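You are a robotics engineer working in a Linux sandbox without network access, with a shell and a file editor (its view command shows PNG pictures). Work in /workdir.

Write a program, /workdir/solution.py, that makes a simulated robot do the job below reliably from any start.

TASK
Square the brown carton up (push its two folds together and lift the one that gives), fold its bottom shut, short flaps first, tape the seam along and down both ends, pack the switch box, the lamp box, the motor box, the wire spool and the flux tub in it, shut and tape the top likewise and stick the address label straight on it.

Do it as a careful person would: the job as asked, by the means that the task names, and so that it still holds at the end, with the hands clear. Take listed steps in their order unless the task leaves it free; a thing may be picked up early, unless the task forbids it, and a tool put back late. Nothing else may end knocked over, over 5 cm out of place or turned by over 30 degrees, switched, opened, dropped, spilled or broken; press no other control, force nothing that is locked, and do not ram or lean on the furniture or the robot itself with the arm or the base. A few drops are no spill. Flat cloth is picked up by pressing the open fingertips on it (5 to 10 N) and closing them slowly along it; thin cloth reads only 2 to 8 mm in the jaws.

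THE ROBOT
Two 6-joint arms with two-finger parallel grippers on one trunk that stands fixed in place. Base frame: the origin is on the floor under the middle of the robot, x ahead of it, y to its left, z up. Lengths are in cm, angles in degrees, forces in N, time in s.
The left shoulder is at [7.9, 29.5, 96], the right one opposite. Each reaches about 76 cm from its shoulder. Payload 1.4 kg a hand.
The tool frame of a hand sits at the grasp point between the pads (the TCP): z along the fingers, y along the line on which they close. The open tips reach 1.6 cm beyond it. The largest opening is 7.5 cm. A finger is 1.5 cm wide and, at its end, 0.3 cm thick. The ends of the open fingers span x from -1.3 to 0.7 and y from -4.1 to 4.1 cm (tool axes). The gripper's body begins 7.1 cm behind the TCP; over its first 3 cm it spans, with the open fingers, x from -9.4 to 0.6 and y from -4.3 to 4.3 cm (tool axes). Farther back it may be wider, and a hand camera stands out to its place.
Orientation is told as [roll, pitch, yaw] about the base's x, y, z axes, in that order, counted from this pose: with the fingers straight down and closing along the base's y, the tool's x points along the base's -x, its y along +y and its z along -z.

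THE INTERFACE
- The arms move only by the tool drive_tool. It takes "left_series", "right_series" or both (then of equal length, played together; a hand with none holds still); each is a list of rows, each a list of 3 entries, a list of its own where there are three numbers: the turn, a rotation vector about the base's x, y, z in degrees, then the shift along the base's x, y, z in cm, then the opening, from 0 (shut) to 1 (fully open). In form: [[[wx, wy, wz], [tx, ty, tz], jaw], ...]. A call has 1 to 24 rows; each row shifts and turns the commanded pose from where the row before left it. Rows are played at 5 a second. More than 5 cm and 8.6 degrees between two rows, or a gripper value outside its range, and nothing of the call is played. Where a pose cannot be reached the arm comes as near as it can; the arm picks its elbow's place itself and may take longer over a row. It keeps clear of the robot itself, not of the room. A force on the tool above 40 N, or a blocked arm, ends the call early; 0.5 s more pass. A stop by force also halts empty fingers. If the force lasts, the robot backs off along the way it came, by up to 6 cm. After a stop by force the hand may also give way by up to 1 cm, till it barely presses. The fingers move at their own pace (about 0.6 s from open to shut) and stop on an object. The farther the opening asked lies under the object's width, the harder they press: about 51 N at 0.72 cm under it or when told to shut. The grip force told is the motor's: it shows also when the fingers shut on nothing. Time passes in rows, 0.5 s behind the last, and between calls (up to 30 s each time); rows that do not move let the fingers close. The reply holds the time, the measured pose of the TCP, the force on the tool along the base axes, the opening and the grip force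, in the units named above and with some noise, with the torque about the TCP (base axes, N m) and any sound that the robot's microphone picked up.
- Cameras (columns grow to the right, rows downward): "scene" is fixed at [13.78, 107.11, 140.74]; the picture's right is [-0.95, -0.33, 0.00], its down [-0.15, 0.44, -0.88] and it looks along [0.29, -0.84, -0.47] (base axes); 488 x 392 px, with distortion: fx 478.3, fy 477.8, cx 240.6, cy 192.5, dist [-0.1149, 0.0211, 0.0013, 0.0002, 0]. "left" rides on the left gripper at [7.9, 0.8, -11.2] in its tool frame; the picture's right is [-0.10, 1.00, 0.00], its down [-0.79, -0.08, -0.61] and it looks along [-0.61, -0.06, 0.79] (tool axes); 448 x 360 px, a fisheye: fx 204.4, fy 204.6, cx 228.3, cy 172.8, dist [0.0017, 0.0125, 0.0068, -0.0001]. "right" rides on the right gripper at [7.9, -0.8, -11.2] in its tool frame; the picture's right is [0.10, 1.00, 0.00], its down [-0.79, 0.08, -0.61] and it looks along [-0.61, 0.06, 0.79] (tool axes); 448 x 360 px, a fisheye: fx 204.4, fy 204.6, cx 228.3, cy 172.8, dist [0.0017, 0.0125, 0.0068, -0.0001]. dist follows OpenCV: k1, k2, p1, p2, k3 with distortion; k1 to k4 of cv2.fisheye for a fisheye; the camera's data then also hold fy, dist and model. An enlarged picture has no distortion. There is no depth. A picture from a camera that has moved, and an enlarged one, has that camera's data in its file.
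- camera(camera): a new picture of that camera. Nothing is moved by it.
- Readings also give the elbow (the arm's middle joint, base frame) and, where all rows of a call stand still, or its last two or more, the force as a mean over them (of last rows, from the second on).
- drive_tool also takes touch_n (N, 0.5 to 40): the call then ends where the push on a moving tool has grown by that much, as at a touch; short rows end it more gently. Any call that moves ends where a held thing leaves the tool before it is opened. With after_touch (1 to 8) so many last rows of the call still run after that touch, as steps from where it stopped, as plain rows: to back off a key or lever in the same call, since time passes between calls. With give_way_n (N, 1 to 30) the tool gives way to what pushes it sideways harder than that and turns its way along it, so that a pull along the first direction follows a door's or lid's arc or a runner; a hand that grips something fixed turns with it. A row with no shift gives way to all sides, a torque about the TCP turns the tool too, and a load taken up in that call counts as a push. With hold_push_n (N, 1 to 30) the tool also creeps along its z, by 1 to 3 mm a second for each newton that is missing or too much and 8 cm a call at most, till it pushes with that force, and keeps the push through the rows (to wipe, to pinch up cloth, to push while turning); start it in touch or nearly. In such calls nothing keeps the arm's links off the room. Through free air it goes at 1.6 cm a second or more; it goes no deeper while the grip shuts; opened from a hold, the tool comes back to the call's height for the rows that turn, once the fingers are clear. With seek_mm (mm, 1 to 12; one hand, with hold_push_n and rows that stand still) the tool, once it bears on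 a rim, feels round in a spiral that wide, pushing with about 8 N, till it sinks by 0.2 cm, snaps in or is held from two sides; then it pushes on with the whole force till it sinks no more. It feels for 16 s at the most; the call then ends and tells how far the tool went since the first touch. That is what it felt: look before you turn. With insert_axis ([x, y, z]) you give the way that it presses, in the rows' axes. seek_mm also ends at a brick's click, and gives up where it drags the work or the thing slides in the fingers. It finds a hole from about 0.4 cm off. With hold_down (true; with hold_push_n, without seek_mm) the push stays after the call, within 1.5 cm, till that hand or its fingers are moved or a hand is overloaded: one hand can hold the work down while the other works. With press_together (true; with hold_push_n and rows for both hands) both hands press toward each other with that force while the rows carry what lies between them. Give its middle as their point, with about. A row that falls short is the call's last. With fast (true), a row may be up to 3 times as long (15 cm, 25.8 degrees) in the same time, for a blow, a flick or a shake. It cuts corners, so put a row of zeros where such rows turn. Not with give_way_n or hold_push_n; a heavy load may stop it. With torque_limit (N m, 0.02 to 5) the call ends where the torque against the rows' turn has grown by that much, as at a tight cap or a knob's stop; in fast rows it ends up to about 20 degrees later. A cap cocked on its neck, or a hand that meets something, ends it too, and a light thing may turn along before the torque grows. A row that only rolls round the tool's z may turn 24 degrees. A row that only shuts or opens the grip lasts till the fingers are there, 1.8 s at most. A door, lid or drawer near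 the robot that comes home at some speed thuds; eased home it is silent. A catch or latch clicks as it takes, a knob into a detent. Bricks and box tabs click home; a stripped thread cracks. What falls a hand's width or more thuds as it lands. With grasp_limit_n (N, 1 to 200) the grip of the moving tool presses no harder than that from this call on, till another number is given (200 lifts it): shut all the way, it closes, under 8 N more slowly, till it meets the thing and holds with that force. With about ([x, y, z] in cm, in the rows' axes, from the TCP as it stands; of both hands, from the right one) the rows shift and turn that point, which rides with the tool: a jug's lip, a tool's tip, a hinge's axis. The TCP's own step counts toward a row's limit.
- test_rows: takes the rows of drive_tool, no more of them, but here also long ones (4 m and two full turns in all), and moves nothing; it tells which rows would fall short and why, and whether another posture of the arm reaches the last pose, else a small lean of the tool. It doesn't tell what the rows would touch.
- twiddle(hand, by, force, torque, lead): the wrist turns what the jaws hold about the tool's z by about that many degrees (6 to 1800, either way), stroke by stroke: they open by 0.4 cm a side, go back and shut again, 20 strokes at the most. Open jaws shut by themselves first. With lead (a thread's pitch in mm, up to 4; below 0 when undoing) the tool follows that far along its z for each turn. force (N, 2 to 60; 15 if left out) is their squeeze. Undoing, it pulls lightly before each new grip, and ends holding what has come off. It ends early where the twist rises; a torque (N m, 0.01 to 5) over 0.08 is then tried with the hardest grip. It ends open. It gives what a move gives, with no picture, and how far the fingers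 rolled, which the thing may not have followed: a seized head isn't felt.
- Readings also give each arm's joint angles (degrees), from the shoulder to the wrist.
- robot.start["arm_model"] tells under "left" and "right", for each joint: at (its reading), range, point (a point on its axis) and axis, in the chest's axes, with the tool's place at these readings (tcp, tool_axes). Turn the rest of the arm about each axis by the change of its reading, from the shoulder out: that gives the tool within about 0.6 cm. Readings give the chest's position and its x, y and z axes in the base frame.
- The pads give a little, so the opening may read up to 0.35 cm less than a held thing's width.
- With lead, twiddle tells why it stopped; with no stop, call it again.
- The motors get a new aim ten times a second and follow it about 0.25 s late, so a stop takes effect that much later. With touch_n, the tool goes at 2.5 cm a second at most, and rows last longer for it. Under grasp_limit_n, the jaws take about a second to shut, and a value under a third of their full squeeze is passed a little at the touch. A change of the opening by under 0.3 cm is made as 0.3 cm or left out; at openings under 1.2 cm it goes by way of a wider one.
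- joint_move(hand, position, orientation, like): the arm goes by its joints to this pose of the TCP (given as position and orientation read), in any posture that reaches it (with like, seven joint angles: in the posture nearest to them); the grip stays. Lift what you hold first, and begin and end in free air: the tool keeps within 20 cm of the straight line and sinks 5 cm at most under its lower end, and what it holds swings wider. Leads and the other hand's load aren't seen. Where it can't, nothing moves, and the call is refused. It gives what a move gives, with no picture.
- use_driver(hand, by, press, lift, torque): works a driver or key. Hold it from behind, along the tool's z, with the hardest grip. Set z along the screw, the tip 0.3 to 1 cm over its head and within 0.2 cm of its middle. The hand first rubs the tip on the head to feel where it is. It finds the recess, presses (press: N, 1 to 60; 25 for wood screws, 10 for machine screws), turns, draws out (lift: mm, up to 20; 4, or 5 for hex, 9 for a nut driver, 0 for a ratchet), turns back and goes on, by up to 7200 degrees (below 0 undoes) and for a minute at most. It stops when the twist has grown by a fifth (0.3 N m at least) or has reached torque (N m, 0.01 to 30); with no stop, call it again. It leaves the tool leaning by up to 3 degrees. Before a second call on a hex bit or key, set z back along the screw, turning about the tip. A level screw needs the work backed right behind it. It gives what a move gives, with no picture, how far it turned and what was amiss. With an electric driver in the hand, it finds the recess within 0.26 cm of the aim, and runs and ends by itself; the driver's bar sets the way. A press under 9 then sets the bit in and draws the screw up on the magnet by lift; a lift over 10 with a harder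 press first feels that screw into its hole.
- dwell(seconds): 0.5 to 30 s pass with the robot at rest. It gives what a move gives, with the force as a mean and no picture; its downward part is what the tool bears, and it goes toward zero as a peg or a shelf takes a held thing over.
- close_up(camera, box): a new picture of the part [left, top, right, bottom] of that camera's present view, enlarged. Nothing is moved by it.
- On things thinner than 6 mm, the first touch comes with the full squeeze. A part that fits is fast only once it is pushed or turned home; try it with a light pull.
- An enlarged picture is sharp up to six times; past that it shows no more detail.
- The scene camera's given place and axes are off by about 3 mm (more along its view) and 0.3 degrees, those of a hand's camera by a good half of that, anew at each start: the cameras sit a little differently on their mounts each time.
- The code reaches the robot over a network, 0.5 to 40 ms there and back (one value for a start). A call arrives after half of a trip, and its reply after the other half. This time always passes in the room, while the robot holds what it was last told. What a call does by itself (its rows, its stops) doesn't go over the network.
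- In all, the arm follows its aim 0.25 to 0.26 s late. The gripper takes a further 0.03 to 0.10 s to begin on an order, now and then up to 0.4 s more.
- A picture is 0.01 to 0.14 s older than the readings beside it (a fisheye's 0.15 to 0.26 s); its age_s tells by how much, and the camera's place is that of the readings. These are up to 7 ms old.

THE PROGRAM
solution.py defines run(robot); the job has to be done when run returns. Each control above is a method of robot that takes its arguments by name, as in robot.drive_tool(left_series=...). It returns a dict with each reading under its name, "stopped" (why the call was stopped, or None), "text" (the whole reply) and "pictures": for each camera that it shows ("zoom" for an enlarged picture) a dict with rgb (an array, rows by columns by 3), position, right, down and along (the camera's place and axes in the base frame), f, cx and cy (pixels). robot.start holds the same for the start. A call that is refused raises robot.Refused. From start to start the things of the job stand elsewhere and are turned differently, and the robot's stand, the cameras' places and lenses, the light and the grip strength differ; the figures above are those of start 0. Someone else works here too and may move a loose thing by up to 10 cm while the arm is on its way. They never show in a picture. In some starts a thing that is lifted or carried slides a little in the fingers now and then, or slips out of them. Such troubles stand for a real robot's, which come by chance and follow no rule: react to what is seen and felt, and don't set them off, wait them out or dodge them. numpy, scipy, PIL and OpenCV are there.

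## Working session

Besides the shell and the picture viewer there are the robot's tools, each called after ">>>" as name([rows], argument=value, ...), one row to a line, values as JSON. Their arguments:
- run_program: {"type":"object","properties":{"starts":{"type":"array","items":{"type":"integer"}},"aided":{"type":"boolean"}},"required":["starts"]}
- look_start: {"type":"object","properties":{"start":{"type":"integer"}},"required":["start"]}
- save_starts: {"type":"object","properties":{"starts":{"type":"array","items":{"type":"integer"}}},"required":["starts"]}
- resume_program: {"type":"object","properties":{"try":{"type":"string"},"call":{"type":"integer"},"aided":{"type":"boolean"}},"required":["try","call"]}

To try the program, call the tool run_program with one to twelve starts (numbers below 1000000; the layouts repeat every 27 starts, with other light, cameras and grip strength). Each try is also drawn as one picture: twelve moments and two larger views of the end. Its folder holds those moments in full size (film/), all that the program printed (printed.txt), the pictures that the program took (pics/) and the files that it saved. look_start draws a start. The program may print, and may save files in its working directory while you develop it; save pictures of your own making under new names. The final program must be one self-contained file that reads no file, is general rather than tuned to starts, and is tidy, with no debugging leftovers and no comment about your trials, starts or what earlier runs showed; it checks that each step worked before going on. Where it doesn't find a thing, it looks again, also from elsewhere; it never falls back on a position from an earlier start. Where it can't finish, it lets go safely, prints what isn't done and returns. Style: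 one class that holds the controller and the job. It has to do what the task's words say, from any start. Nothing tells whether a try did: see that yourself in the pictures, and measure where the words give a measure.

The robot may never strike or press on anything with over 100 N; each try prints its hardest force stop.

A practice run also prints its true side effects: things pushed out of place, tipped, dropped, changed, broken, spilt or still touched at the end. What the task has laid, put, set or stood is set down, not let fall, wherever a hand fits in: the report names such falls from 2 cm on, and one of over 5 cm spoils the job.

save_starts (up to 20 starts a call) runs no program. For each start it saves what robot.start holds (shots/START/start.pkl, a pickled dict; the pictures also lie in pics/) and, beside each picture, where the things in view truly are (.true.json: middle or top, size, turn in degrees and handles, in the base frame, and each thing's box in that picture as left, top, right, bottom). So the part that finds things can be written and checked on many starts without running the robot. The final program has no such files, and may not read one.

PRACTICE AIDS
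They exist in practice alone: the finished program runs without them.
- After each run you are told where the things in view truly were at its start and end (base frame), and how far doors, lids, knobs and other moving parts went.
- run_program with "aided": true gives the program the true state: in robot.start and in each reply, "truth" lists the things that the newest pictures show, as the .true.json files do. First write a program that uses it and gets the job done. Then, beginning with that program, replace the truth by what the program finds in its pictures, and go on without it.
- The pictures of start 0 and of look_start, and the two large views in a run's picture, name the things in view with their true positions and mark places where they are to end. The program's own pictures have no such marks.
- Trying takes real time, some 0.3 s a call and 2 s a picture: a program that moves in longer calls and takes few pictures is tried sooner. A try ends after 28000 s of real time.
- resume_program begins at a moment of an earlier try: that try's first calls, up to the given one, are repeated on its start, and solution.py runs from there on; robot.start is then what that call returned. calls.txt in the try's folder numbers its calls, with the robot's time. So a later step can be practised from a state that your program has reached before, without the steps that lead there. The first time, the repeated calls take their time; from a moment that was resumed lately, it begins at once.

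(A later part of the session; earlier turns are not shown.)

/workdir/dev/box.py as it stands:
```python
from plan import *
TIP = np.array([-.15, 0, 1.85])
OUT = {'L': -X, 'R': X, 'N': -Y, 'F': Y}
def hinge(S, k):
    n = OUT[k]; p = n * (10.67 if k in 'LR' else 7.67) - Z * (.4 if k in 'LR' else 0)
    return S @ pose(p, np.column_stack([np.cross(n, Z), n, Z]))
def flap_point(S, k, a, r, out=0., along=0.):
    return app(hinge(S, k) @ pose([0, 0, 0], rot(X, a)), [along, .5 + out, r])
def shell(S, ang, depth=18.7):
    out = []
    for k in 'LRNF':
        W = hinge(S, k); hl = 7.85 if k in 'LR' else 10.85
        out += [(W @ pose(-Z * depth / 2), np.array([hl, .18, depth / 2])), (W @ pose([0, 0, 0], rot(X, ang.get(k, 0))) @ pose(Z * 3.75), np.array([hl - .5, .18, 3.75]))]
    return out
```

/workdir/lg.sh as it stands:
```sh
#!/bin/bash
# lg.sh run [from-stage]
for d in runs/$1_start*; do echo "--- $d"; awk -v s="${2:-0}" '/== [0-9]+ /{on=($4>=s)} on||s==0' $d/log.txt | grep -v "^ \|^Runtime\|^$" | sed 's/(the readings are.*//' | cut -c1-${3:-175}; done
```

>>> run_program(starts=[1,7,13,5], aided=true)

```text
start 1: the program ran to its end; ended at 325 s after 174 calls; force stops 1, the hardest at 40 N; side effects: none; picture: runs/079_start1/film.png
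truly, at the start (base frame, cm): brown carton middle [52.3, 15.6, 74.2], turned -91.0 degrees; switch box middle [48.6, 40.3, 75.6], turned -82.0 degrees; brown carton inside top [47.3, 15.6, 81.8], turned -91.0 degrees; lamp box middle [56.7, 44.7, 75.7], turned 7.0 degrees; motor box middle [56.8, 37.1, 76.1], turned 2.0 degrees; wire spool middle [40.8, 43.7, 75.8], turned 95.0 degrees; flux tub middle [41.6, 35.7, 76.3], turned -85.0 degrees; address label middle [60.3, -36.1, 81.5], turned -87.0 degrees; brown carton back bottom flap middle [42.8, 0.7, 75.1], turned to 0.0 degrees (shut 90.0, open 0.0); brown carton front bottom flap middle [42.9, 15.7, 74.2], turned to 0.0 degrees (shut 90.0, open 0.0); brown carton left bottom flap middle [43.3, 18.7, 74.8], turned to 0.0 degrees (shut 90.0, open 0.0); brown carton back wall middle [52.1, 0.6, 75.1], turned to 178.0 degrees (shut 90.0, open 0.0); brown carton left wall middle [52.3, 18.6, 74.8], turned to 2.0 degrees (shut 90.0, open 0.0); order tray middle [49.1, 40.3, 74.6], turned -85.0 degrees; blue tape gun middle [51.7, -18.1, 76.9], turned 11.0 degrees; brown carton back top flap middle [61.5, 0.5, 75.1], turned to 0.0 degrees (shut 90.0, open 0.0)
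truly, at the end (base frame, cm): brown carton middle [39.7, 5.9, 0.2], turned 89.0 degrees; switch box middle [48.6, 40.3, 75.6], turned -82.0 degrees; lamp box middle [56.7, 44.7, 75.7], turned 7.0 degrees; motor box middle [56.8, 37.1, 76.1], turned 2.0 degrees; wire spool middle [40.8, 43.7, 75.8], turned 95.0 degrees; flux tub middle [41.6, 35.7, 76.3], turned -85.0 degrees; order tray middle [49.1, 40.3, 74.6], turned -85.0 degrees; carton leaflet middle [83.6, 8.2, 87.3], turned -95.0 degrees
truly, parts that move: brown carton back bottom flap turns from 90 (shut) to 0 (open) degrees: 0 at the start, -29.1 to 1.4 on the way, -13.8 at the end; brown carton front bottom flap turns from 90 (shut) to 0 (open) degrees: 0 at the start, -13.1 to 1.1 on the way, 1 at the end; brown carton left bottom flap turns from 90 (shut) to 0 (open) degrees: 0 at the start, -0.2 to 13.2 on the way, -0.2 at the end; brown carton back wall turns from 90 (shut) to 0 (open) degrees: 178 at the start, 45 to 178 on the way, 147 at the end; brown carton left wall turns from 90 (shut) to 0 (open) degrees: 2 at the start, 2 to 135 on the way, 33.1 at the end; brown carton back top flap turns from 90 (shut) to 0 (open) degrees: 0 at the start, -1.5 to 0.3 on the way, -1 at the end; brown carton left top flap turns from 90 (shut) to 0 (open) degrees: 0 at the start, -7.2 to 0 on the way, -2.7 at the end; brown carton front top flap turns from 90 (shut) to 0 (open) degrees: 0 at the start, 0 to 1.5 on the way, 1.4 at the end
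FAILED 4 RuntimeError('an arm was stopped: stopped in row 4 (right hand): the force on the tool passed its li

start 7: the program ran to its end; ended at 329 s after 182 calls; force stops 0; side effects: none; picture: runs/079_start7/film.png
truly, at the start (base frame, cm): brown carton middle [39.2, 3.6, 74.2], turned -106.0 degrees; switch box middle [38.2, 25.8, 75.6], turned -87.0 degrees; brown carton inside top [34.4, 5.0, 81.8], turned -106.0 degrees; lamp box middle [46.7, 29.6, 75.7], turned 2.0 degrees; motor box middle [46.2, 22.0, 76.1], turned -3.0 degrees; wire spool middle [30.7, 29.9, 75.8], turned 90.0 degrees; flux tub middle [30.9, 21.9, 76.3], turned -90.0 degrees; address label middle [48.1, -51.5, 81.5], turned -92.0 degrees; brown carton back bottom flap middle [25.9, -8.1, 75.1], turned to 0.0 degrees (shut 90.0, open 0.0); brown carton back wall middle [34.9, -10.8, 75.1], turned to 178.0 degrees (shut 90.0, open 0.0); brown carton front bottom flap middle [30.2, 6.2, 74.2], turned to 0.0 degrees (shut 90.0, open 0.0); brown carton left bottom flap middle [31.4, 9.0, 74.8], turned to 0.0 degrees (shut 90.0, open 0.0); brown carton left wall middle [40.0, 6.5, 74.8], turned to 2.0 degrees (shut 90.0, open 0.0); brown carton back top flap middle [43.9, -13.4, 75.1], turned to 0.0 degrees (shut 90.0, open 0.0); brown carton front top flap middle [48.2, 0.9, 74.2], turned to 0.0 degrees (shut 90.0, open 0.0); brown carton left top flap middle [48.6, 3.9, 74.8], turned to 0.0 degrees (shut 90.0, open 0.0)
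truly, at the end (base frame, cm): brown carton middle [41.1, -8.1, 83.0], turned 95.0 degrees; switch box middle [38.2, 25.9, 75.6], turned -87.0 degrees; lamp box middle [46.7, 29.7, 75.7], turned 2.0 degrees; motor box middle [46.2, 22.1, 76.1], turned -3.0 degrees; wire spool middle [30.7, 29.9, 75.8], turned 90.0 degrees; flux tub middle [30.9, 21.9, 76.3], turned -90.0 degrees; address label middle [48.1, -51.5, 81.5], turned -92.0 degrees; brown carton front bottom flap middle [31.8, -9.0, 82.2], turned to 1.4 degrees (shut 90.0, open 0.0); brown carton right bottom flap middle [30.9, 8.2, 78.8], turned to 7.9 degrees (shut 90.0, open 0.0); brown carton left bottom flap middle [32.8, -12.7, 78.8], turned to -1.5 degrees (shut 90.0, open 0.0); brown carton front top flap middle [50.5, -7.3, 83.7], turned to -1.2 degrees (shut 90.0, open 0.0); brown carton right wall middle [39.8, 9.3, 79.9], turned to 24.3 degrees (shut 90.0, open 0.0); brown carton back bottom flap middle [31.1, 4.7, 75.1], turned to -10.3 degrees (shut 90.0, open 0.0); brown carton back wall middle [40.4, 5.5, 76.5], turned to 155.7 degrees (shut 90.0, open 0.0); brown carton right top flap middle [48.7, 10.1, 80.5], turned to -0.0 degrees (shut 90.0, open 0.0); brown carton back top flap middle [49.4, 6.4, 75.5], turned to -24.9 degrees (shut 90.0, open 0.0)
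truly, parts that move: brown carton back bottom flap turns from 90 (shut) to 0 (open) degrees: 0 at the start, -37.1 to 0 on the way, -10.3 at the end; brown carton back wall turns from 90 (shut) to 0 (open) degrees: 178 at the start, 45 to 178 on the way, 155.7 at the end; brown carton front bottom flap turns from 90 (shut) to 0 (open) degrees: 0 at the start, -13.4 to 2.7 on the way, 1.4 at the end; brown carton left bottom flap turns from 90 (shut) to 0 (open) degrees: 0 at the start, -2.5 to 14.3 on the way, -1.5 at the end; brown carton left wall turns from 90 (shut) to 0 (open) degrees: 2 at the start, 2 to 135 on the way, 24.3 at the end; brown carton back top flap turns from 90 (shut) to 0 (open) degrees: 0 at the start, -55.6 to 0.1 on the way, -24.9 at the end; brown carton front top flap turns from 90 (shut) to 0 (open) degrees: 0 at the start, -1.2 to 1.6 on the way, -1.2 at the end; brown carton left top flap turns from 90 (shut) to 0 (open) degrees: 0 at the start, 0 to 1.3 on the way, 1.3 at the end
FAILED 4 RuntimeError('no way is free for the left hand')

start 13: the program ran to its end; ended at 184 s after 93 calls; force stops 1, the hardest at 40 N; side effects: parcel back is still touched; picture: runs/079_start13/film.png
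truly, at the start (base frame, cm): brown carton middle [54.3, 24.0, 74.2], turned -96.0 degrees; switch box middle [53.8, 46.5, 75.6], turned -89.0 degrees; brown carton inside top [49.4, 24.6, 81.8], turned -96.0 degrees; lamp box middle [62.4, 50.0, 75.7], turned 0.0 degrees; motor box middle [61.7, 42.4, 76.1], turned -5.0 degrees; wire spool middle [46.4, 50.8, 75.8], turned 88.0 degrees; flux tub middle [46.4, 42.8, 76.3], turned -92.0 degrees; address label middle [54.1, -31.6, 81.5], turned -70.0 degrees; brown carton back bottom flap middle [43.4, 10.1, 75.1], turned to 0.0 degrees (shut 90.0, open 0.0); brown carton back wall middle [52.7, 9.1, 75.1], turned to 178.0 degrees (shut 90.0, open 0.0); brown carton front bottom flap middle [45.0, 25.0, 74.2], turned to 0.0 degrees (shut 90.0, open 0.0); brown carton left bottom flap middle [45.7, 28.0, 74.8], turned to 0.0 degrees (shut 90.0, open 0.0); blue tape gun middle [52.5, -12.0, 76.9], turned 8.0 degrees; brown carton back top flap middle [62.0, 8.1, 75.1], turned to 0.0 degrees (shut 90.0, open 0.0); brown carton left wall middle [54.7, 27.0, 74.8], turned to 2.0 degrees (shut 90.0, open 0.0)
truly, at the end (base frame, cm): brown carton middle [46.2, 8.7, 74.5], turned -91.0 degrees; switch box middle [53.8, 46.5, 75.6], turned -89.0 degrees; brown carton inside top [41.2, 8.5, 82.2], turned -91.0 degrees; lamp box middle [62.4, 50.0, 75.7], turned 0.0 degrees; motor box middle [61.7, 42.4, 76.1], turned -5.0 degrees; wire spool middle [46.4, 50.8, 75.8], turned 88.0 degrees; flux tub middle [46.4, 42.8, 76.3], turned -92.0 degrees; address label middle [54.1, -31.6, 81.5], turned -70.0 degrees; brown carton left wall middle [46.2, 11.6, 75.3], turned to 2.0 degrees (shut 90.0, open 0.0); brown carton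 right wall middle [45.7, -9.4, 74.2], turned to 2.0 degrees (shut 90.0, open 0.0); brown carton back wall middle [45.8, -6.4, 74.9], turned to 178.0 degrees (shut 90.0, open 0.0); brown carton left bottom flap middle [37.2, 11.8, 75.3], turned to 0.0 degrees (shut 90.0, open 0.0); brown carton right top flap middle [54.7, -9.6, 74.2], turned to 0.0 degrees (shut 90.0, open 0.0); brown carton right bottom flap middle [36.7, -9.1, 74.2], turned to 0.2 degrees (shut 90.0, open 0.0); brown carton left top flap middle [55.2, 11.4, 75.3], turned to 0.0 degrees (shut 90.0, open 0.0); brown carton front bottom flap middle [36.8, 8.9, 74.5], turned to 0.1 degrees (shut 90.0, open 0.0)
truly, parts that move: brown carton back bottom flap turns from 90 (shut) to 0 (open) degrees: 0 at the start, 0 to 0 on the way, 0 at the end; brown carton back wall turns from 90 (shut) to 0 (open) degrees: 178 at the start, 178 to 178 on the way, 178 at the end; brown carton front bottom flap turns from 90 (shut) to 0 (open) degrees: 0 at the start, 0 to 0.1 on the way, 0.1 at the end; brown carton left bottom flap turns from 90 (shut) to 0 (open) degrees: 0 at the start, 0 to 0 on the way, 0 at the end; brown carton back top flap turns from 90 (shut) to 0 (open) degrees: 0 at the start, 0 to 0 on the way, 0 at the end; brown carton left wall turns from 90 (shut) to 0 (open) degrees: 2 at the start, 2 to 2 on the way, 2 at the end; brown carton left top flap turns from 90 (shut) to 0 (open) degrees: 0 at the start, 0 to 0 on the way, 0 at the end; brown carton front top flap turns from 90 (shut) to 0 (open) degrees: 0 at the start, 0 to 0 on the way, 0 at the end
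FAILED 2 RuntimeError('an arm was stopped: stopped in row 13 (right hand): the force on the tool passed its l

start 5: the program ran to its end; ended at 425 s after 255 calls; force stops 0; side effects: parcel left bottom is still touched; parcel back bottom is still touched; picture: runs/079_start5/film.png
truly, at the start (base frame, cm): brown carton middle [40.9, 3.3, 74.2], turned 8.0 degrees; switch box middle [43.6, 30.4, 75.6], turned -84.0 degrees; brown carton inside top [41.5, -1.6, 81.8], turned 8.0 degrees; lamp box middle [51.9, 34.6, 75.7], turned 5.0 degrees; motor box middle [51.7, 27.0, 76.1], turned 0.0 degrees; wire spool middle [35.9, 34.1, 75.8], turned 93.0 degrees; flux tub middle [36.5, 26.1, 76.3], turned -87.0 degrees; address label middle [49.4, -48.6, 81.5], turned -75.0 degrees; brown carton left bottom flap middle [39.1, -6.0, 74.8], turned to 0.0 degrees (shut 90.0, open 0.0); brown carton left wall middle [37.9, 2.9, 74.8], turned to 2.0 degrees (shut 90.0, open 0.0); brown carton front bottom flap middle [42.1, -6.0, 74.2], turned to 0.0 degrees (shut 90.0, open 0.0); brown carton left top flap middle [36.7, 11.8, 74.8], turned to 0.0 degrees (shut 90.0, open 0.0); brown carton front top flap middle [39.6, 12.6, 74.2], turned to 0.0 degrees (shut 90.0, open 0.0); orange t-shirt middle [58.9, 54.7, 77.1], its own corners (two of the hem, then the upper outer ends) [[62.1, 55.8, 74.9], [59.5, 56.5, 74.1], [53.1, 63.3, 74.1], [61.6, 44.7, 74.2]], the middle of its top edge [54.5, 53.0, 74.2], 21% lying open; brown carton back bottom flap middle [57.0, -3.9, 75.1], turned to 0.0 degrees (shut 90.0, open 0.0); brown carton back wall middle [55.7, 5.4, 75.1], turned to 178.0 degrees (shut 90.0, open 0.0)
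truly, at the end (base frame, cm): brown carton middle [51.7, -7.2, 87.1], turned 77.0 degrees; switch box middle [43.6, 30.4, 75.6], turned -84.0 degrees; brown carton inside top [44.2, -5.4, 92.1], turned 77.0 degrees; lamp box middle [51.9, 34.6, 75.7], turned 5.0 degrees; motor box middle [51.7, 27.0, 76.1], turned 0.0 degrees; wire spool middle [35.9, 34.1, 75.8], turned 93.0 degrees; flux tub middle [36.5, 26.1, 76.3], turned -87.0 degrees; address label middle [49.4, -48.6, 81.5], turned -75.0 degrees; brown carton left bottom flap middle [45.2, -11.0, 96.1], turned to 1.8 degrees (shut 90.0, open 0.0); brown carton front bottom flap middle [51.7, -7.2, 96.5], turned to 0.1 degrees (shut 90.0, open 0.0); brown carton left wall middle [45.1, -11.0, 87.1], turned to 44.1 degrees (shut 90.0, open 0.0); brown carton back bottom flap middle [42.9, 5.9, 96.5], turned to -11.3 degrees (shut 90.0, open 0.0); brown carton right bottom flap middle [49.8, 9.3, 96.1], turned to 8.4 degrees (shut 90.0, open 0.0); brown carton back wall middle [43.6, 5.8, 87.1], turned to 135.9 degrees (shut 90.0, open 0.0); brown carton right wall middle [50.2, 9.6, 87.1], turned to 44.1 degrees (shut 90.0, open 0.0); brown carton left top flap middle [45.0, -11.1, 78.2], turned to -0.8 degrees (shut 90.0, open 0.0)
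truly, parts that move: brown carton left bottom flap turns from 90 (shut) to 0 (open) degrees: 0 at the start, 0 to 10.9 on the way, 1.8 at the end; brown carton left wall turns from 90 (shut) to 0 (open) degrees: 2 at the start, 2 to 135 on the way, 44.1 at the end; brown carton front bottom flap turns from 90 (shut) to 0 (open) degrees: 0 at the start, -9.4 to 1 on the way, 0.1 at the end; brown carton left top flap turns from 90 (shut) to 0 (open) degrees: 0 at the start, -0.9 to 0.4 on the way, -0.8 at the end; brown carton front top flap turns from 90 (shut) to 0 (open) degrees: 0 at the start, -0.2 to 1.5 on the way, 1.4 at the end; brown carton back bottom flap turns from 90 (shut) to 0 (open) degrees: 0 at the start, -24.9 to 1 on the way, -11.3 at the end; brown carton back wall turns from 90 (shut) to 0 (open) degrees: 178 at the start, 45 to 178 on the way, 135.9 at the end; brown carton back top flap turns from 90 (shut) to 0 (open) degrees: 0 at the start, -4.1 to 0.3 on the way, -4.1 at the end
FAILED 4 RuntimeError('an arm was stopped: stopped in row 2 (left hand): the arm was blocked (forearm on the
```

```bash
cd /workdir; ./lg.sh 079 2 | grep -v "push_folds wall"; grep "push_folds wall" runs/079_start13/log.txt runs/079_start1/log.txt | cut -d: -f2 | cut -c1-190
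```

```text
--- runs/079_start1
#72 t137 == 2 squaring the carton real 314 cpu 53
#75 t145   found flat carton [ 52.2   8.2 -90. ] off [-0.1 -0.   0.1] 1.0 1.07
#87 t173   found flat carton [ 45.3  -0.2 -94.5] off [-0.1 -0.3  0.2] 0.5 1.05
#107 t212     nudge wall 88 [46.   7.2 74.2] 0 r [ 45.3 -10.3  91.5] lag [ 0.1 -0.  -0.5] F [ 0.  0. -1.]
#111 t216   carton true [ 40.4   7.5 -95.4   1.7   0.    0.    0.6   0. ] tilt 0 dz 0.0 lying off [-0.1  0.   1.   3.3  0.   0.  -0.6  0. ]
#111 t216 == 3 standing it bottom up real 443 cpu 59
#116 t231   beyond reach left stand_up -3 [33. 54. 14. 92. 93. -9.]
#124 t245   carton true [ 42.7   0.6 -35.    7.8   0.    0.    0.6  -1.4] tilt 0 dz 0.0  off [ 0.3 -0.6 -0.  -6.2  0.   0.  -0.6  1.4]
#124 t245 == 4 folding the short flaps of the bottom real 486 cpu 60
#150 t289   carton true [ 36.9   5.1   9.5  45.1   1.4   6.4  -1.2 -12.4] tilt 0 dz 0.0  off [  5.8  -4.5 -44.5 -37.3  88.6  83.6   1.8  11. ]
#168 t318   ! play fold_short_flaps/lead None left hand out of reach, approached as far as the arm can: row 2 (row 2: the arm would meet the other arm; short by 0.4 cm and 2.0
#169 t319   ! play fold_short_flaps/lead None left hand out of reach, approached as far as the arm can: row 1 (row 1: the arm would meet the other arm; short by 0.4 cm and 4.0
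#170 t320   ! play fold_short_flaps/lead None left hand out of reach, approached as far as the arm can: row 1 (row 1: the arm would meet the other arm; short by 0.5 cm and 4.0
#171 t321   ! play fold_short_flaps/lead None left hand out of reach, approached as far as the arm can: row 2 (row 2: the arm would meet the other arm; short by 0.7 cm and 4.0
#172 t322   ! play fold_short_flaps/lead None heard: thud
#173 t324   ! play fold_short_flaps/lead None left hand out of reach, approached as far as the arm can: row 2 (row 2: the arm would meet the other arm; short by 0.6 cm and 3.0
#174 t325   ! play fold_short_flaps/lead stopped in row 4 (right hand): the force on the tool passed its limit at 40 N 
#174 t325 FAILED folding the short flaps of the bottom ^^^^^^^^^^^^^^^^^^^^^^^^^^^^^^^^^^^^^^^^^^^^^^^^^^^^^^^^^^^^^^^^^^^^^^
--- runs/079_start13
#72 t136 == 2 squaring the carton real 306 cpu 51
#75 t143   found flat carton [ 53.5  16.1 -96.4] off [ 0.5  0.1 -0.2] -0.4 1.07
#90 t174   found flat carton [ 45.7   0.8 -90.4] off [ 0.1 -0.3  0.1] 0.6 0.98
#93 t184   ! play square_up/push_folds stopped in row 13 (right hand): the force on the tool passed its limit at 40 N 
#93 t184 FAILED squaring the carton =Packer.drive(s,ways,*a,**k)
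--- runs/079_start5
#73 t133 == 2 squaring the carton real 308 cpu 52
#76 t140   found flat carton [48.3  4.   7.7] off [-0.1 -0.4  0.2] -0.3 1.05
#90 t170   found flat carton [ 41.9  -6.6 -46.2] off [ 0.  -0.4  0. ] -0.2 0.96
#102 t195   found flat carton [ 46.1 -11.2 -95.9] off [ 0.3 -0.2 -0. ] 0.1 0.95
#111 t215   found flat carton [ 45.9 -11.  -95.3] off [ 0.2 -0.4  0. ] -0.3 1.14
#120 t233   found flat carton [ 45.8 -11.  -94.7] off [ 0.2 -0.4  0. ] -0.7 1.07
#140 t273     nudge wall 89 [47.  -2.6 74.2] 0 r [ 46.1 -20.   92. ] lag [0.1 0.  0.1] F [-2.  0. -1.]
#144 t278   carton true [ 41.4  -2.4 -93.7   1.4   0.    0.    0.1   0.4] tilt 0 dz 0.0 lying off [-0.5 -0.8 -1.   3.6  0.   0.  -0.1 -0.4]
#144 t278 == 3 standing it bottom up real 542 cpu 68
#158 t304   carton true [ 42.5   1.  -35.3   7.9   0.    0.    0.4  -0.8] tilt 0 dz 0.0  off [ 0.5 -1.   0.3 -6.6  0.   0.  -0.4  0.8]
#158 t304 == 4 folding the short flaps of the bottom real 578 cpu 69
#184 t347   carton true [ 42.2  -2.6  -6.3  39.1   1.4   8.5   0.2 -11.1] tilt 0 dz 0.0  off [  0.4   3.6 -29.1 -31.2  88.6  81.5   0.2  10.3]
#210 t388   carton true [45.  -2.  67.9 47.4  1.1  8.3  1.  -9.9] tilt 0 dz 0.0  off [ -2.8  -0.6 -74.1  -8.4  88.9  81.7  -0.8  -1.2]
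#212 t392   ! play fold_short_flaps/travel None right hand out of reach, approached as far as the arm can: row 7 (row 7: the arm would meet the other arm; short by 2.9 cm and 
#213 t393   ! play fold_short_flaps/travel None right hand out of reach, approached as far as the arm can: row 1 (row 1: the arm would meet the other arm; short by 3.4 cm and 
#214 t394   ! play fold_short_flaps/travel None right hand out of reach, approached as far as the arm can: row 1 (row 1: the arm would meet the other arm; short by 4.4 cm and 
#215 t394   ! play fold_short_flaps/lead None right hand out of reach, approached as far as the arm can: row 1 (row 1: the arm would meet the other arm; short by 0.9 cm and 1.
#216 t395   ! play fold_short_flaps/lead None right hand out of reach, approached as far as the arm can: row 1 (row 1: the arm would meet the other arm; short by 0.9 cm and 1.
#217 t396   ! play fold_short_flaps/lead None right hand out of reach, approached as far as the arm can: row 1 (row 1: the arm would meet the other arm; short by 1.0 cm and 1.
#218 t397   ! play fold_short_flaps/lead None right hand out of reach, approached as far as the arm can: row 1 (row 1: the arm would meet the other arm; short by 0.9 cm and 1.
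#219 t397   ! play fold_short_flaps/lead None right hand out of reach, approached as far as the arm can: row 1 (row 1: the arm would meet the other arm; short by 0.8 cm and 1.
#220 t398   ! play fold_short_flaps/lead None right hand out of reach, approached as far as the arm can: row 1 (row 1: the arm would meet the other arm; short by 0.9 cm and 1.
#221 t399   ! play fold_short_flaps/lead None right hand out of reach, approached as far as the arm can: row 1 (row 1: the arm would meet the other arm; short by 0.7 cm and 1.
#222 t400   ! play fold_short_flaps/lead None right hand out of reach, approached as far as the arm can: row 1 (row 1: the arm would meet the other arm; short by 0.8 cm and 1.
#223 t400   ! play fold_short_flaps/lead None right hand out of reach, approached as far as the arm can: row 1 (row 1: the arm would meet the other arm; short by 0.7 cm and 1.
#224 t401   ! play fold_short_flaps/lead None right hand out of reach, approached as far as the arm can: row 1 (row 1: the arm would meet the other arm; short by 0.9 cm and 1.
#225 t402   ! play fold_short_flaps/lead None right hand out of reach, approached as far as the arm can: row 1 (row 1: the arm would meet the other arm; short by 0.8 cm and 1.
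#226 t403   ! play fold_short_flaps/lead None right hand out of reach, approached as far as the arm can: row 1 (row 1: the arm would meet the other arm; short by 0.9 cm and 1.
#227 t404   ! play fold_short_flaps/lead None right hand out of reach, approached as far as the arm can: row 1 (row 1: the arm would meet the other arm; short by 1.0 cm and 1.
#228 t404   ! play fold_short_flaps/lead None right hand out of reach, approached as far as the arm can: row 1 (row 1: the arm would meet the other arm; short by 1.0 cm and 1.
#229 t405   ! play fold_short_flaps/lead None right hand out of reach, approached as far as the arm can: row 1 (row 1: the arm would meet the other arm; short by 1.0 cm and 1.
#230 t406   ! play fold_short_flaps/lead None right hand out of reach, approached as far as the arm can: row 1 (row 1: the arm would meet the other arm; short by 1.0 cm and 1.
#231 t407   ! play fold_short_flaps/lead None right hand out of reach, approached as far as the arm can: row 1 (row 1: the arm would meet the other arm; short by 0.8 cm and 1.
#232 t407   ! play fold_short_flaps/lead None right hand out of reach, approached as far as the arm can: row 1 (row 1: the arm would meet the other arm; short by 0.9 cm and 1.
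#233 t408   ! play fold_short_flaps/lead None right hand out of reach, approached as far as the arm can: row 1 (row 1: the arm would meet the other arm; short by 0.9 cm and 1.
#234 t409   ! play fold_short_flaps/lead None right hand out of reach, approached as far as the arm can: row 1 (row 1: the arm would meet the other arm; short by 0.6 cm and 1.
#235 t410   ! play fold_short_flaps/lead None right hand out of reach, approached as far as the arm can: row 1 (row 1: the arm would meet the other arm; short by 0.7 cm and 1.
#236 t410   ! play fold_short_flaps/lead None right hand out of reach, approached as far as the arm can: row 1 (row 1: the arm would meet the other arm; short by 0.6 cm and 1.
#237 t411   ! play fold_short_flaps/lead None right hand out of reach, approached as far as the arm can: row 1 (row 1: the arm would meet the other arm; short by 0.5 cm and 1.
#238 t412   ! play fold_short_flaps/lead None right hand out of reach, approached as far as the arm can: row 1 (row 1: the arm would meet the other arm; short by 0.5 cm and 1.
#239 t413   ! play fold_short_flaps/lead None right hand out of reach, approached as far as the arm can: row 1 (row 1: the arm would meet the other arm; short by 0.6 cm and 1.
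#240 t413   ! play fold_short_flaps/lead None right hand out of reach, approached as far as the arm can: row 1 (row 1: the arm would meet the other arm; short by 0.6 cm and 1.
#241 t414   ! play fold_short_flaps/lead None right hand out of reach, approached as far as the arm can: row 1 (row 1: the arm would meet the other arm; short by 0.5 cm and 1.
#242 t415   ! play fold_short_flaps/lead None right hand out of reach, approached as far as the arm can: row 1 (row 1: the arm would meet the other arm; short by 0.7 cm and 2.
#243 t416   ! play fold_short_flaps/lead None right hand out of reach, approached as far as the arm can: row 1 (row 1: the arm would meet the other arm; short by 0.6 cm and 2.
#244 t416   ! play fold_short_flaps/lead None right hand out of reach, approached as far as the arm can: row 1 (row 1: the arm would meet the other arm; short by 0.3 cm and 1.
#245 t417   ! play fold_short_flaps/lead None right hand out of reach, approached as far as the arm can: row 1 (row 1: the arm would meet the other arm; short by 0.4 cm and 1.
#246 t418   ! play fold_short_flaps/lead None right hand out of reach, approached as far as the arm can: row 1 (row 1: the arm would meet the other arm; short by 0.3 cm and 1.
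#247 t419   ! play fold_short_flaps/lead None right hand out of reach, approached as far as the arm can: row 4 (row 4: the arm would meet the other arm; short by 0.7 cm and 2.
#248 t420   ! play fold_short_flaps/lead None right hand out of reach, approached as far as the arm can: row 1 (row 1: the arm would meet the other arm; short by 0.7 cm and 2.
#249 t420   ! play fold_short_flaps/lead None right hand out of reach, approached as far as the arm can: row 1 (row 1: the arm would meet the other arm; short by 0.9 cm and 3.
#250 t421   ! play fold_short_flaps/lead None right hand out of reach, approached as far as the arm can: row 1 (row 1: the arm would meet the other arm; short by 0.8 cm and 3.
#251 t422   ! play fold_short_flaps/lead None right hand out of reach, approached as far as the arm can: row 1 (row 1: the arm would meet the other arm; short by 0.9 cm and 2.
#252 t423   ! play fold_short_flaps/lead None right hand out of reach, approached as far as the arm can: row 1 (row 1: the arm would meet the other arm; short by 0.8 cm and 1.
#253 t424   ! play fold_short_flaps/lead None right hand out of reach, approached as far as the arm can: row 1 (row 1: the arm would meet the other arm; short by 0.8 cm and 1.
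#254 t424   ! play fold_short_flaps/lead None right hand out of reach, approached as far as the arm can: row 1 (row 1: the arm would meet the other arm; short by 0.9 cm and 1.
#255 t425   ! play fold_short_flaps/lead stopped in row 2 (left hand): the arm was blocked (forearm on the other arm); the commanded pose is now the measured one
#255 t425 FAILED folding the short flaps of the bottom ^^^^^^^^^^^^^^^^^^^^^^^^^^^^^^^^^^^^^^^^^^^^^^^^^^^^^^^^^^^^^^^^^^^^^^^^^^^^^^^^^^^^^^^^^^^^^^^^^^^^^^^^^^^^^^
--- runs/079_start7
#73 t136 == 2 squaring the carton real 311 cpu 54
#77 t146   found flat carton [  36.7   -3.8 -106.2] off [ 0.3 -0.3  0.4] -0.2 1.00
#91 t173   found flat carton [ 45.  -13.2 -89. ] off [ 0.  -0.4  0.2] 0.0 0.99
#111 t213     nudge wall 88 [45.  -5.9 74.2] 0 r [ 45.1 -23.2  92.2] lag [-0.3  0.1  0.2] F [-3.  1.  0.]
#115 t217   carton true [ 39.4  -6.1 -90.3   1.6   0.    0.    0.2   0. ] tilt 0 dz 0.0 lying off [-0.1  0.   1.3  3.4  0.   0.  -0.2  0. ]
#115 t217 == 3 standing it bottom up real 448 cpu 61
#130 t243   carton true [ 41.6  -1.6 -34.7   9.9   0.    0.    0.3  -2.2] tilt 0 dz 0.0  off [ 0.4 -1.4 -0.3 -8.3  0.   0.  -0.3  2.2]
#130 t243 == 4 folding the short flaps of the bottom real 484 cpu 62
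#156 t286   carton true [ 35.4  -1.    6.1  35.1   0.8   8.7  -1.1 -17.9] tilt 0 dz 0.0  off [  6.1  -0.5 -40.8 -25.2  89.2  81.3   1.4  15.7]
#182 t329   carton true [ 46.3  -0.7  95.3 -64.5   1.3  -0.  -54.8  -1.2] tilt 4 dz -1.7 lying off [-10.9  -0.3 -89.2  99.6  88.7  90.   53.7 -16.7]
#182 t329   travel failed left [ 51.54 -11.17  80.85] [ 45.  57.  71.   6. 102.   7.] margin 27 gaps [ 5.5  -1.12]
#182 t329   slow travel fold_short_flaps 10s
#182 t329 FAILED folding the short flaps of the bottom age,text,'real %.0f cpu %.0f'%(time.time()-s.t0,time.process_time()-s.cpu)); step(); s.stage+=1
#90 t183     push_folds wall 2 [46.2  7.2 74.2] 0 l [47.1 18.1 73.9] lag [0.5 0.9 0.6] F [2. 2. 2.] r [ 44.  -20.1  74.3] lag [ 0.1 -1.9  1.2] F [-1. -6.  8.]
#91 t184     push_folds wall 2 [46.2  7.2 74.2] 0 l [46.9 17.3 73.9] lag [0.9 2.6 0. ] F [-3.  4.  1.] r [ 44.3 -18.8  74.4] lag [ 0.2 -2.2 -0.6] F [-1. -3. -0.]
#92 t186     push_folds wall 2 [46.1  7.2 74.2] 0 l [46.9 16.9 74. ] lag [ 2.4  7.5 -1.8] F [ 5. 17.  4.] r [ 44.3 -18.5  74.5] lag [ 0.4 -7.2 -2.9] F [ -1. -16.   1.]
#93 t187     push_folds wall 7 [46.1  7.2 74.2] 0 l [46.9 16.9 74. ] lag [ 2.4  7.5 -1.8] F [ 3. 17.  4.] r [ 44.1 -18.4  75.9] lag [ 0.3 -7.1 -3.6] F [  4. -14.  -2.]
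#94 t188     push_folds wall 12 [46.1  7.2 74.2] 0 l [46.9 16.9 74. ] lag [ 2.4  7.5 -1.8] F [ 3. 16.  4.] r [ 44.1 -18.1  77.3] lag [ 0.4 -6.7 -3. ] F [  2. -15.   1.]
#95 t189     push_folds wall 16 [46.1  7.2 74.2] 0 l [46.9 17.  74. ] lag [ 2.1  6.7 -1.5] F [-1. 14.  5.] r [ 44.  -18.   78.1] lag [ 0.4 -5.9 -2.9] F [  2. -13.   1.]
#96 t190     push_folds wall 22 [46.1  7.2 74.2] 1 l [46.9 17.1 73.9] lag [ 1.8  5.9 -1.1] F [ 1. 14.  4.] r [ 44.1 -17.5  79.6] lag [ 0.5 -4.8 -2.4] F [ -0. -11.   0.]
#97 t191     push_folds wall 31 [46.1  7.2 74.2] 1 l [46.9 17.1 73.9] lag [ 1.6  5.  -0.8] F [ 0. 11.  3.] r [ 44.2 -16.5  81.7] lag [ 0.6 -3.6 -1.5] F [  2. -10.   2.]
#98 t192     push_folds wall 47 [46.   7.1 74.3] 1 l [46.9 17.2 73.9] lag [ 1.2  3.6 -0.3] F [-1.  8.  4.] r [ 44.2 -14.1  84.8] lag [ 0.6 -2.  -0.6] F [-1. -5.  2.]
#99 t194     push_folds wall 61 [46.   7.  74.2] 0 l [47.  17.3 73.9] lag [0.9 2.7 0. ] F [-1.  6.  3.] r [ 44.4 -11.3  86.9] lag [ 0.5 -1.1 -0.2] F [-3. -4.  2.]
#100 t195     push_folds wall 75 [46.   7.1 74.3] 1 l [47.  17.4 73.9] lag [0.8 1.5 0.4] F [-3.  3.  4.] r [44.8 -7.9 88.3] lag [ 0.5 -0.5  0.3] F [-2. -3.  2.]
#101 t196     push_folds wall 88 [46.   7.2 74.3] 1 l [47.  17.4 74. ] lag [0.5 0.5 0.8] F [-2.  2.  3.] r [45.2 -4.4 89. ] lag [ 0.5 -0.3  0.7] F [-0. -2.  2.]
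#102 t198     push_folds wall 103 [46.   7.2 74.4] 1 l [47.  17.5 74. ] lag [0.4 0.  1.1] F [-5. -0.  5.] r [45.5 -0.6 88.7] lag [ 0.5 -0.   1. ] F [-5. -3.  2.]
#103 t200     push_folds wall 117 [46.   7.3 74.4] 1 l [47.  17.5 74.1] lag [0.5 0.1 1.4] F [-2.  1.  3.] r [45.8  2.9 87.5] lag [0.7 0.3 1.5] F [-1. -2.  2.]
#104 t202     push_folds wall 116 [46.   7.3 74.2] 0 l [47.8 29.4 88.9] lag [-0.1  0.  -0.2] F [-2. -0. -1.]
#105 t207     push_folds wall 135 [46.   7.2 74.2] 0 r [46.1  6.7 84.6] lag [1.3 1.6 4.6] F [-2. -2.  9.]
#106 t210     push_folds wall 92 [46.   7.2 74.2] 0 r [45.7 -3.2 89. ] lag [0.3 0.3 0.2] F [ 2.  0. -0.]
```

```bash
cd /workdir; grep -n "def " dev/job.py dev/box.py dev/pack.py | cut -c1-150; sed -n 1,75p dev/job.py | cut -c1-260
```

```text
dev/job.py:2:def parts(b): return {t['name'].replace('brown carton','').strip(): t for t in b.now.get('truth', []) if t['name'].startswith('brown cart
dev/job.py:3:def shear(b):
dev/job.py:6:def carton(b):
dev/job.py:21:def report(b, tag=''):
dev/job.py:27:def side_pose(h, p, al, phi, yaw):
dev/job.py:30:def tumble(b, goal, F=6, up=1.0):
dev/job.py:32:    def low(R): return max(np.abs(R[2, 1]) * 7.85 + np.abs(R[2, 2]) * e for e in [5.95 if (closed and R[2, 2] > 0) else 13.1])
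dev/job.py:34:    def hands(s, gap, f, lift=0):
dev/job.py:40:    def go(*ks, **kw):
dev/job.py:50:def pivot(b, at, way, F=7, roll=58, loud=True):
dev/job.py:54:    def hands(p, pitch, gap, F):
dev/job.py:60:    def go(*ks, **kw):
dev/job.py:62:    def tell(tag):
dev/job.py:71:def stand(b, goal, yaw1=45, length=13.1):
dev/job.py:78:    def at(s, lift):
dev/job.py:87:def plates(b):
dev/job.py:96:def scene_boxes(b):
dev/job.py:103:def my_balls(b, h):
dev/job.py:107:def gap_of(b, h, boxes=None):
dev/job.py:110:def transit(b, h, T, jaw=None, boxes=None, wrap=None):
dev/job.py:118:def rim(b):
dev/job.py:127:def on_flap(F, a, r, out=0.):
dev/job.py:130:def with_angles(b, **kw):
dev/job.py:137:def free_gap(b, h, boxes, w=0, other=False):
dev/job.py:141:def fold_pair(b, keys, upto, r=6.0, steps=(20, 40, 60)):
dev/job.py:147:    def go(an):
dev/job.py:155:def fold_one(b, h, k, steps, r=6.0, rs=None, lean=-.3):
dev/job.py:159:    def go(an):
dev/job.py:167:def lean_pose(n, lam, side=0):
dev/job.py:171:def flap_normal(F, a):
dev/job.py:173:def fold_both(b, keys, Rs, steps, r=6.0, f=2.5):
dev/job.py:178:    def go(an, f):
dev/job.py:186:def zx(z, x):
dev/job.py:190:def turned(R0, R1, s): return rmat(np.clip(s, 0, 1) * rvec(R1 @ R0.T)) @ R0
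dev/job.py:191:def tip_at(b, h): return app(b.tat(h), TIP)
dev/job.py:192:def fold(b, S, spec, angles_, r=6.2, f=2., most=7., say=True):
dev/job.py:196:        def at(h, a):
dev/job.py:204:def ready(b, S, spec, a=0, r=6.2, out=2):
dev/job.py:206:def keyed(S, keys, zxs):
dev/job.py:208:    def R(a):
dev/job.py:213:def fold2(b, S, spec, seq, r=5.8, f=2., most=7., say=True):
dev/job.py:217:        def at(h, a):
dev/job.py:225:def take_gun(b, g):
dev/job.py:230:def put_gun(b, G):
dev/job.py:232:def tape_way(S, down=5.5, b0=-25, b1=58, half=10.85, top=.2):
dev/job.py:241:def hold_pose(S, x, z, lam=35): return tip(app(S, [x, 0, z]), lean_pose(-S[:3, 0], lam), TIP)
dev/job.py:242:def hold_down(b, S, x=-7.5, f=13):
dev/job.py:246:def roller_at(b): return app(b.tat('right') @ inv(b.gun), ROLLER)
dev/job.py:247:def roll_to(b, x, z, be, fx=0, fz=0, step=.8, y=0):
dev/job.py:252:def flip(b, px=-2.5, pz=-4.6, F=6, way=None):
dev/job.py:261:    def go(ps, gap, F, tag=''):
dev/job.py:272:def heading(yaw, head, dn, roll):
dev/job.py:274:def tilt_of(b, S):
dev/job.py:276:def tip_over(b, F=4., foot=-9.35, dyaw=0., lead=(13.3, 16.7)):
dev/job.py:279:    def K(th): s = min(th / 48, 1); return G @ pose([0, 0, 0], rot(Z, dyaw * s)) @ pose([0, 7.85 + (foot - 7.85) * s, 0], rot(X, -th))
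dev/job.py:280:    def pin(h, th, gap, f):
dev/job.py:282:    def tell(tag):
dev/job.py:295:def upright(b, goal, yaw1, along=0, off=45, dn=22, length=5.95):
dev/job.py:297:    def K(s, lift=0):
dev/job.py:301:    def g(s, back=0): Rr = rot(X, -dn * (1 - s)) @ R; return pose(P - Rr[:, 2] * back, Rr)
dev/job.py:309:def spread(b, S, upto=85, r=6.0):
dev/job.py:319:        def at(h, a):
dev/job.py:330:def short_flaps(b, S, start=0):
dev/job.py:340:def long_flaps(b, S):
dev/job.py:346:def tape(b):
dev/job.py:363:def tape2(b):
dev/job.py:379:def label_grip(phi, th, psi=0, back=0, deep=1.5):
dev/job.py:382:def lab(b, tag=''):
dev/box.py:4:def hinge(S, k):
dev/box.py:7:def flap_point(S, k, a, r, out=0., along=0.):
dev/box.py:9:def shell(S, ang, depth=18.7):
dev/pack.py:3:def solid(S, ang):
dev/pack.py:9:def stances(yaws, pitches, rolls):
dev/pack.py:12:def item_box(b, n):
dev/pack.py:14:def plan_pick(b, n):
dev/pack.py:24:def plan_place(b, n, t, w):
dev/pack.py:31:def way_in(b, p, O, w):
dev/pack.py:39:def pack(b, n):
from tbot import *
def parts(b): return {t['name'].replace('brown carton','').strip(): t for t in b.now.get('truth', []) if t['name'].startswith('brown carton')}
def shear(b):
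    w = [180 - v['now'] if 'back' in k else v['now'] for k, v in parts(b).items() if k.endswith('wall')]
    return w[0] if w else 90.0
def carton(b):
    """true pose of the wall box: x to the right wall, y to the front wall, z to the top"""
    t = parts(b); th = np.radians(shear(b)); A = []; B = []; s = np.array([np.cos(th), -np.sin(th), 0]) * 7.5
    mid = {'front': -s + Y * .17, 'back': s - Y * .17, 'left': -X * 10.67, 'right': X * 10.67}
    for k, v in t.items():
        w = k.split()
        if k == '': A.append(mid['front']); B.append(v['centre'])
        elif k.endswith('wall'):
            A.append(mid[w[0]]); B.append(v['centre'])
        elif k.endswith('flap'):
            A.append(mid[w[0]] + Z * (5.6 if w[0] in ('front', 'back') else 5.2) * (1 if w[1] == 'top' else -1)); B.append(v['pivot'])
    A = np.array(A); B = np.array(B); R = Rot.align_vectors(B - B.mean(0), A - A.mean(0))[0].as_matrix()
    T = pose(B.mean(0) - R @ A.mean(0), R); e = np.abs(app(T, A) - B).max()
    if e > .3 or len(A) < 4: print('carton fit', len(A), e)
    return T
def report(b, tag=''):
    try:
        C = carton(b); s = '%s x%s z%s' % (C[:3, 3].round(1), C[:3, 0].round(2), C[:3, 2].round(2))
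    except Exception as e: s = '?'
    print('#%d' % b.n, tag, s, 'w%.0f' % shear(b), ' '.join('%s=%.0f' % (''.join(w[0] for w in k.split()[:2]), v['now']) for k, v in sorted(parts(b).items()) if k.endswith('flap')), b.now['stopped'] or '', *sounds(b))
TIP = np.array([-.15, 0, 1.85])
def side_pose(h, p, al, phi, yaw):
    sg = SIDE[h]; a = np.radians(al); z = np.array([0, -sg * np.sin(a), -np.cos(a)]); x = np.array([0, -sg * np.cos(a), np.sin(a)])
    return tip(p, rot(Z, yaw) @ rot(Y, phi) @ np.column_stack([x, np.cross(z, x), z]), (.3, 0, 1.85))
def tumble(b, goal, F=6, up=1.0):
    C = carton(b); ax = C[:3, 0] * np.sign(C[1, 0]); yaw = np.degrees(np.arctan2(ax[1], ax[0])) - 90; c = C[:3, 3]
    def low(R): return max(np.abs(R[2, 1]) * 7.85 + np.abs(R[2, 2]) * e for e in [5.95 if (closed and R[2, 2] > 0) else 13.1])
    closed = all(v['now'] > 70 for k, v in parts(b).items() if 'bottom' in k)
    def hands(s, gap, f, lift=0):
        yw = yaw * (1 - s); R = rot(Z, yw) @ rot(Y, 90 * s) @ rot(Z, -yaw); Rc = R @ C[:3, :3]
        p = np.r_[c[:2] * (1 - s) + np.array(goal) * s, 74 + low(Rc) + lift] + R @ Z * up; a = R @ ax
        L = side_pose('left', p + a * (10.85 + gap), 48, -62 + 90 * s, yw)
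        Rr = tip(p - a * (10.85 + gap), rot(Z, yw) @ rot(Y, -50 + 55 * s) @ rpy(40, 0, 0), TIP)
        return loaded('left', L, -a * f, p + a * 10.85), loaded('right', Rr, a * f, p - a * 10.85)
    def go(*ks, **kw):
        w = [hands(*k) for k in ks]; b.mv(left=[a for a, _ in w], right=[a for _, a in w], verbose=False, **kw)
    L, R = hands(0, 3, 0); b.sw(left=shifted(L, [0, 3, 8]), right=shifted(R, [0, -3, 8]), jaws={'left': .85, 'right': 0}, verbose=False)
    go((0, 2.5, 0)); report(b, 'beside')
    go((0, 0, 0), (0, 0, F), step=1, hold=1); report(b, 'squeezed'); b.show()
    go(*[(s, 0, F, 1.2) for s in np.linspace(0, .5, 7)], step=1.5, turn=4); report(b, 'half'); b.see(c, 55)
    go(*[(s, 0, F, 1.2) for s in np.linspace(.5, 1, 7)[1:]], step=1.5, turn=4); report(b, 'turned')
    go((1, 0, F, -.5), step=.7, hold=1); report(b, 'down'); b.show()
    go((1, 0, 0, -.3), (1, 3, 0), step=1); report(b, 'free')
    L, R = hands(1, 5, 0); b.mv(left=shifted(L, [-3, 0, 6]), right=shifted(R, [-3, 0, 6]), verbose=False)
def pivot(b, at, way, F=7, roll=58, loud=True):
    """squeeze the short walls at (forward, up) from the middle; way: list of (dx, z, pitch)"""
    C = carton(b); ax = C[:3, 0] * np.sign(C[1, 0]); yaw = np.degrees(np.arctan2(ax[1], ax[0])) - 90; c = C[:3, 3]; f = rot(Z, yaw) @ X
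    p0 = c + f * at[0] + Z * at[1]
    def hands(p, pitch, gap, F):
        out = []
        for h in H:
            sg = SIDE[h]; q = p + ax * sg * (10.85 + gap)
            out.append(loaded(h, tip(q, rot(Z, yaw) @ rot(Y, pitch) @ rpy(-sg * roll, 0, 0), TIP), -sg * ax * F + Z * .5 * (F > 0), q))
        return out
    def go(*ks, **kw):
        w = [hands(*k) for k in ks]; b.mv(left=[a for a, _ in w], right=[a for _, a in w], verbose=False, **kw)
    def tell(tag):
        report(b, tag)
        if loud: print('      tips', *[app(inv(carton(b)), app(b.tat(h), TIP)).round(1) for h in H])
    pt = way[0][2]; L, R = hands(p0, pt, 3, 0); b.sw(left=shifted(L, [0, 0, 8]), right=shifted(R, [0, 0, 8]), jaws={'left': 0, 'right': 0}, verbose=False)
    go((p0, pt, 2.5, 0)); go((p0, pt, 0, 0), (p0, pt, 0, F), step=1); tell('squeezed')
    for dx, z, pt in way:
        p = np.r_[(p0 + f * dx)[:2], 74 + z]; go((p, pt, 0, F), step=1.2, turn=4); tell('%.0f %.1f' % (dx, z))
    go((p, pt, 0, 0), (p, pt, 3, 0), step=1); tell('free')
    go((p + Z * 5 - f * 3, pt - 10, 7, 0))
def stand(b, goal, yaw1=45, length=13.1):
    """pinch the upper long flap of the lying carton and stand it up"""
    C = carton(b); ax = C[:3, 0] * np.sign(C[1, 0]); yaw = np.degrees(np.arctan2(ax[1], ax[0])) - 90; c = C[:3, 3]
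    K = pose([c[0], c[1], 74 + 7.85], rot(Z, yaw)); R = tool(rot(Z, -28) @ X, Z); P = np.array([-11, -1, 7.67])
    g = lambda dn, back=0: pose(P - rot(Y, dn) @ X * back, rot(Y, dn) @ R)
```

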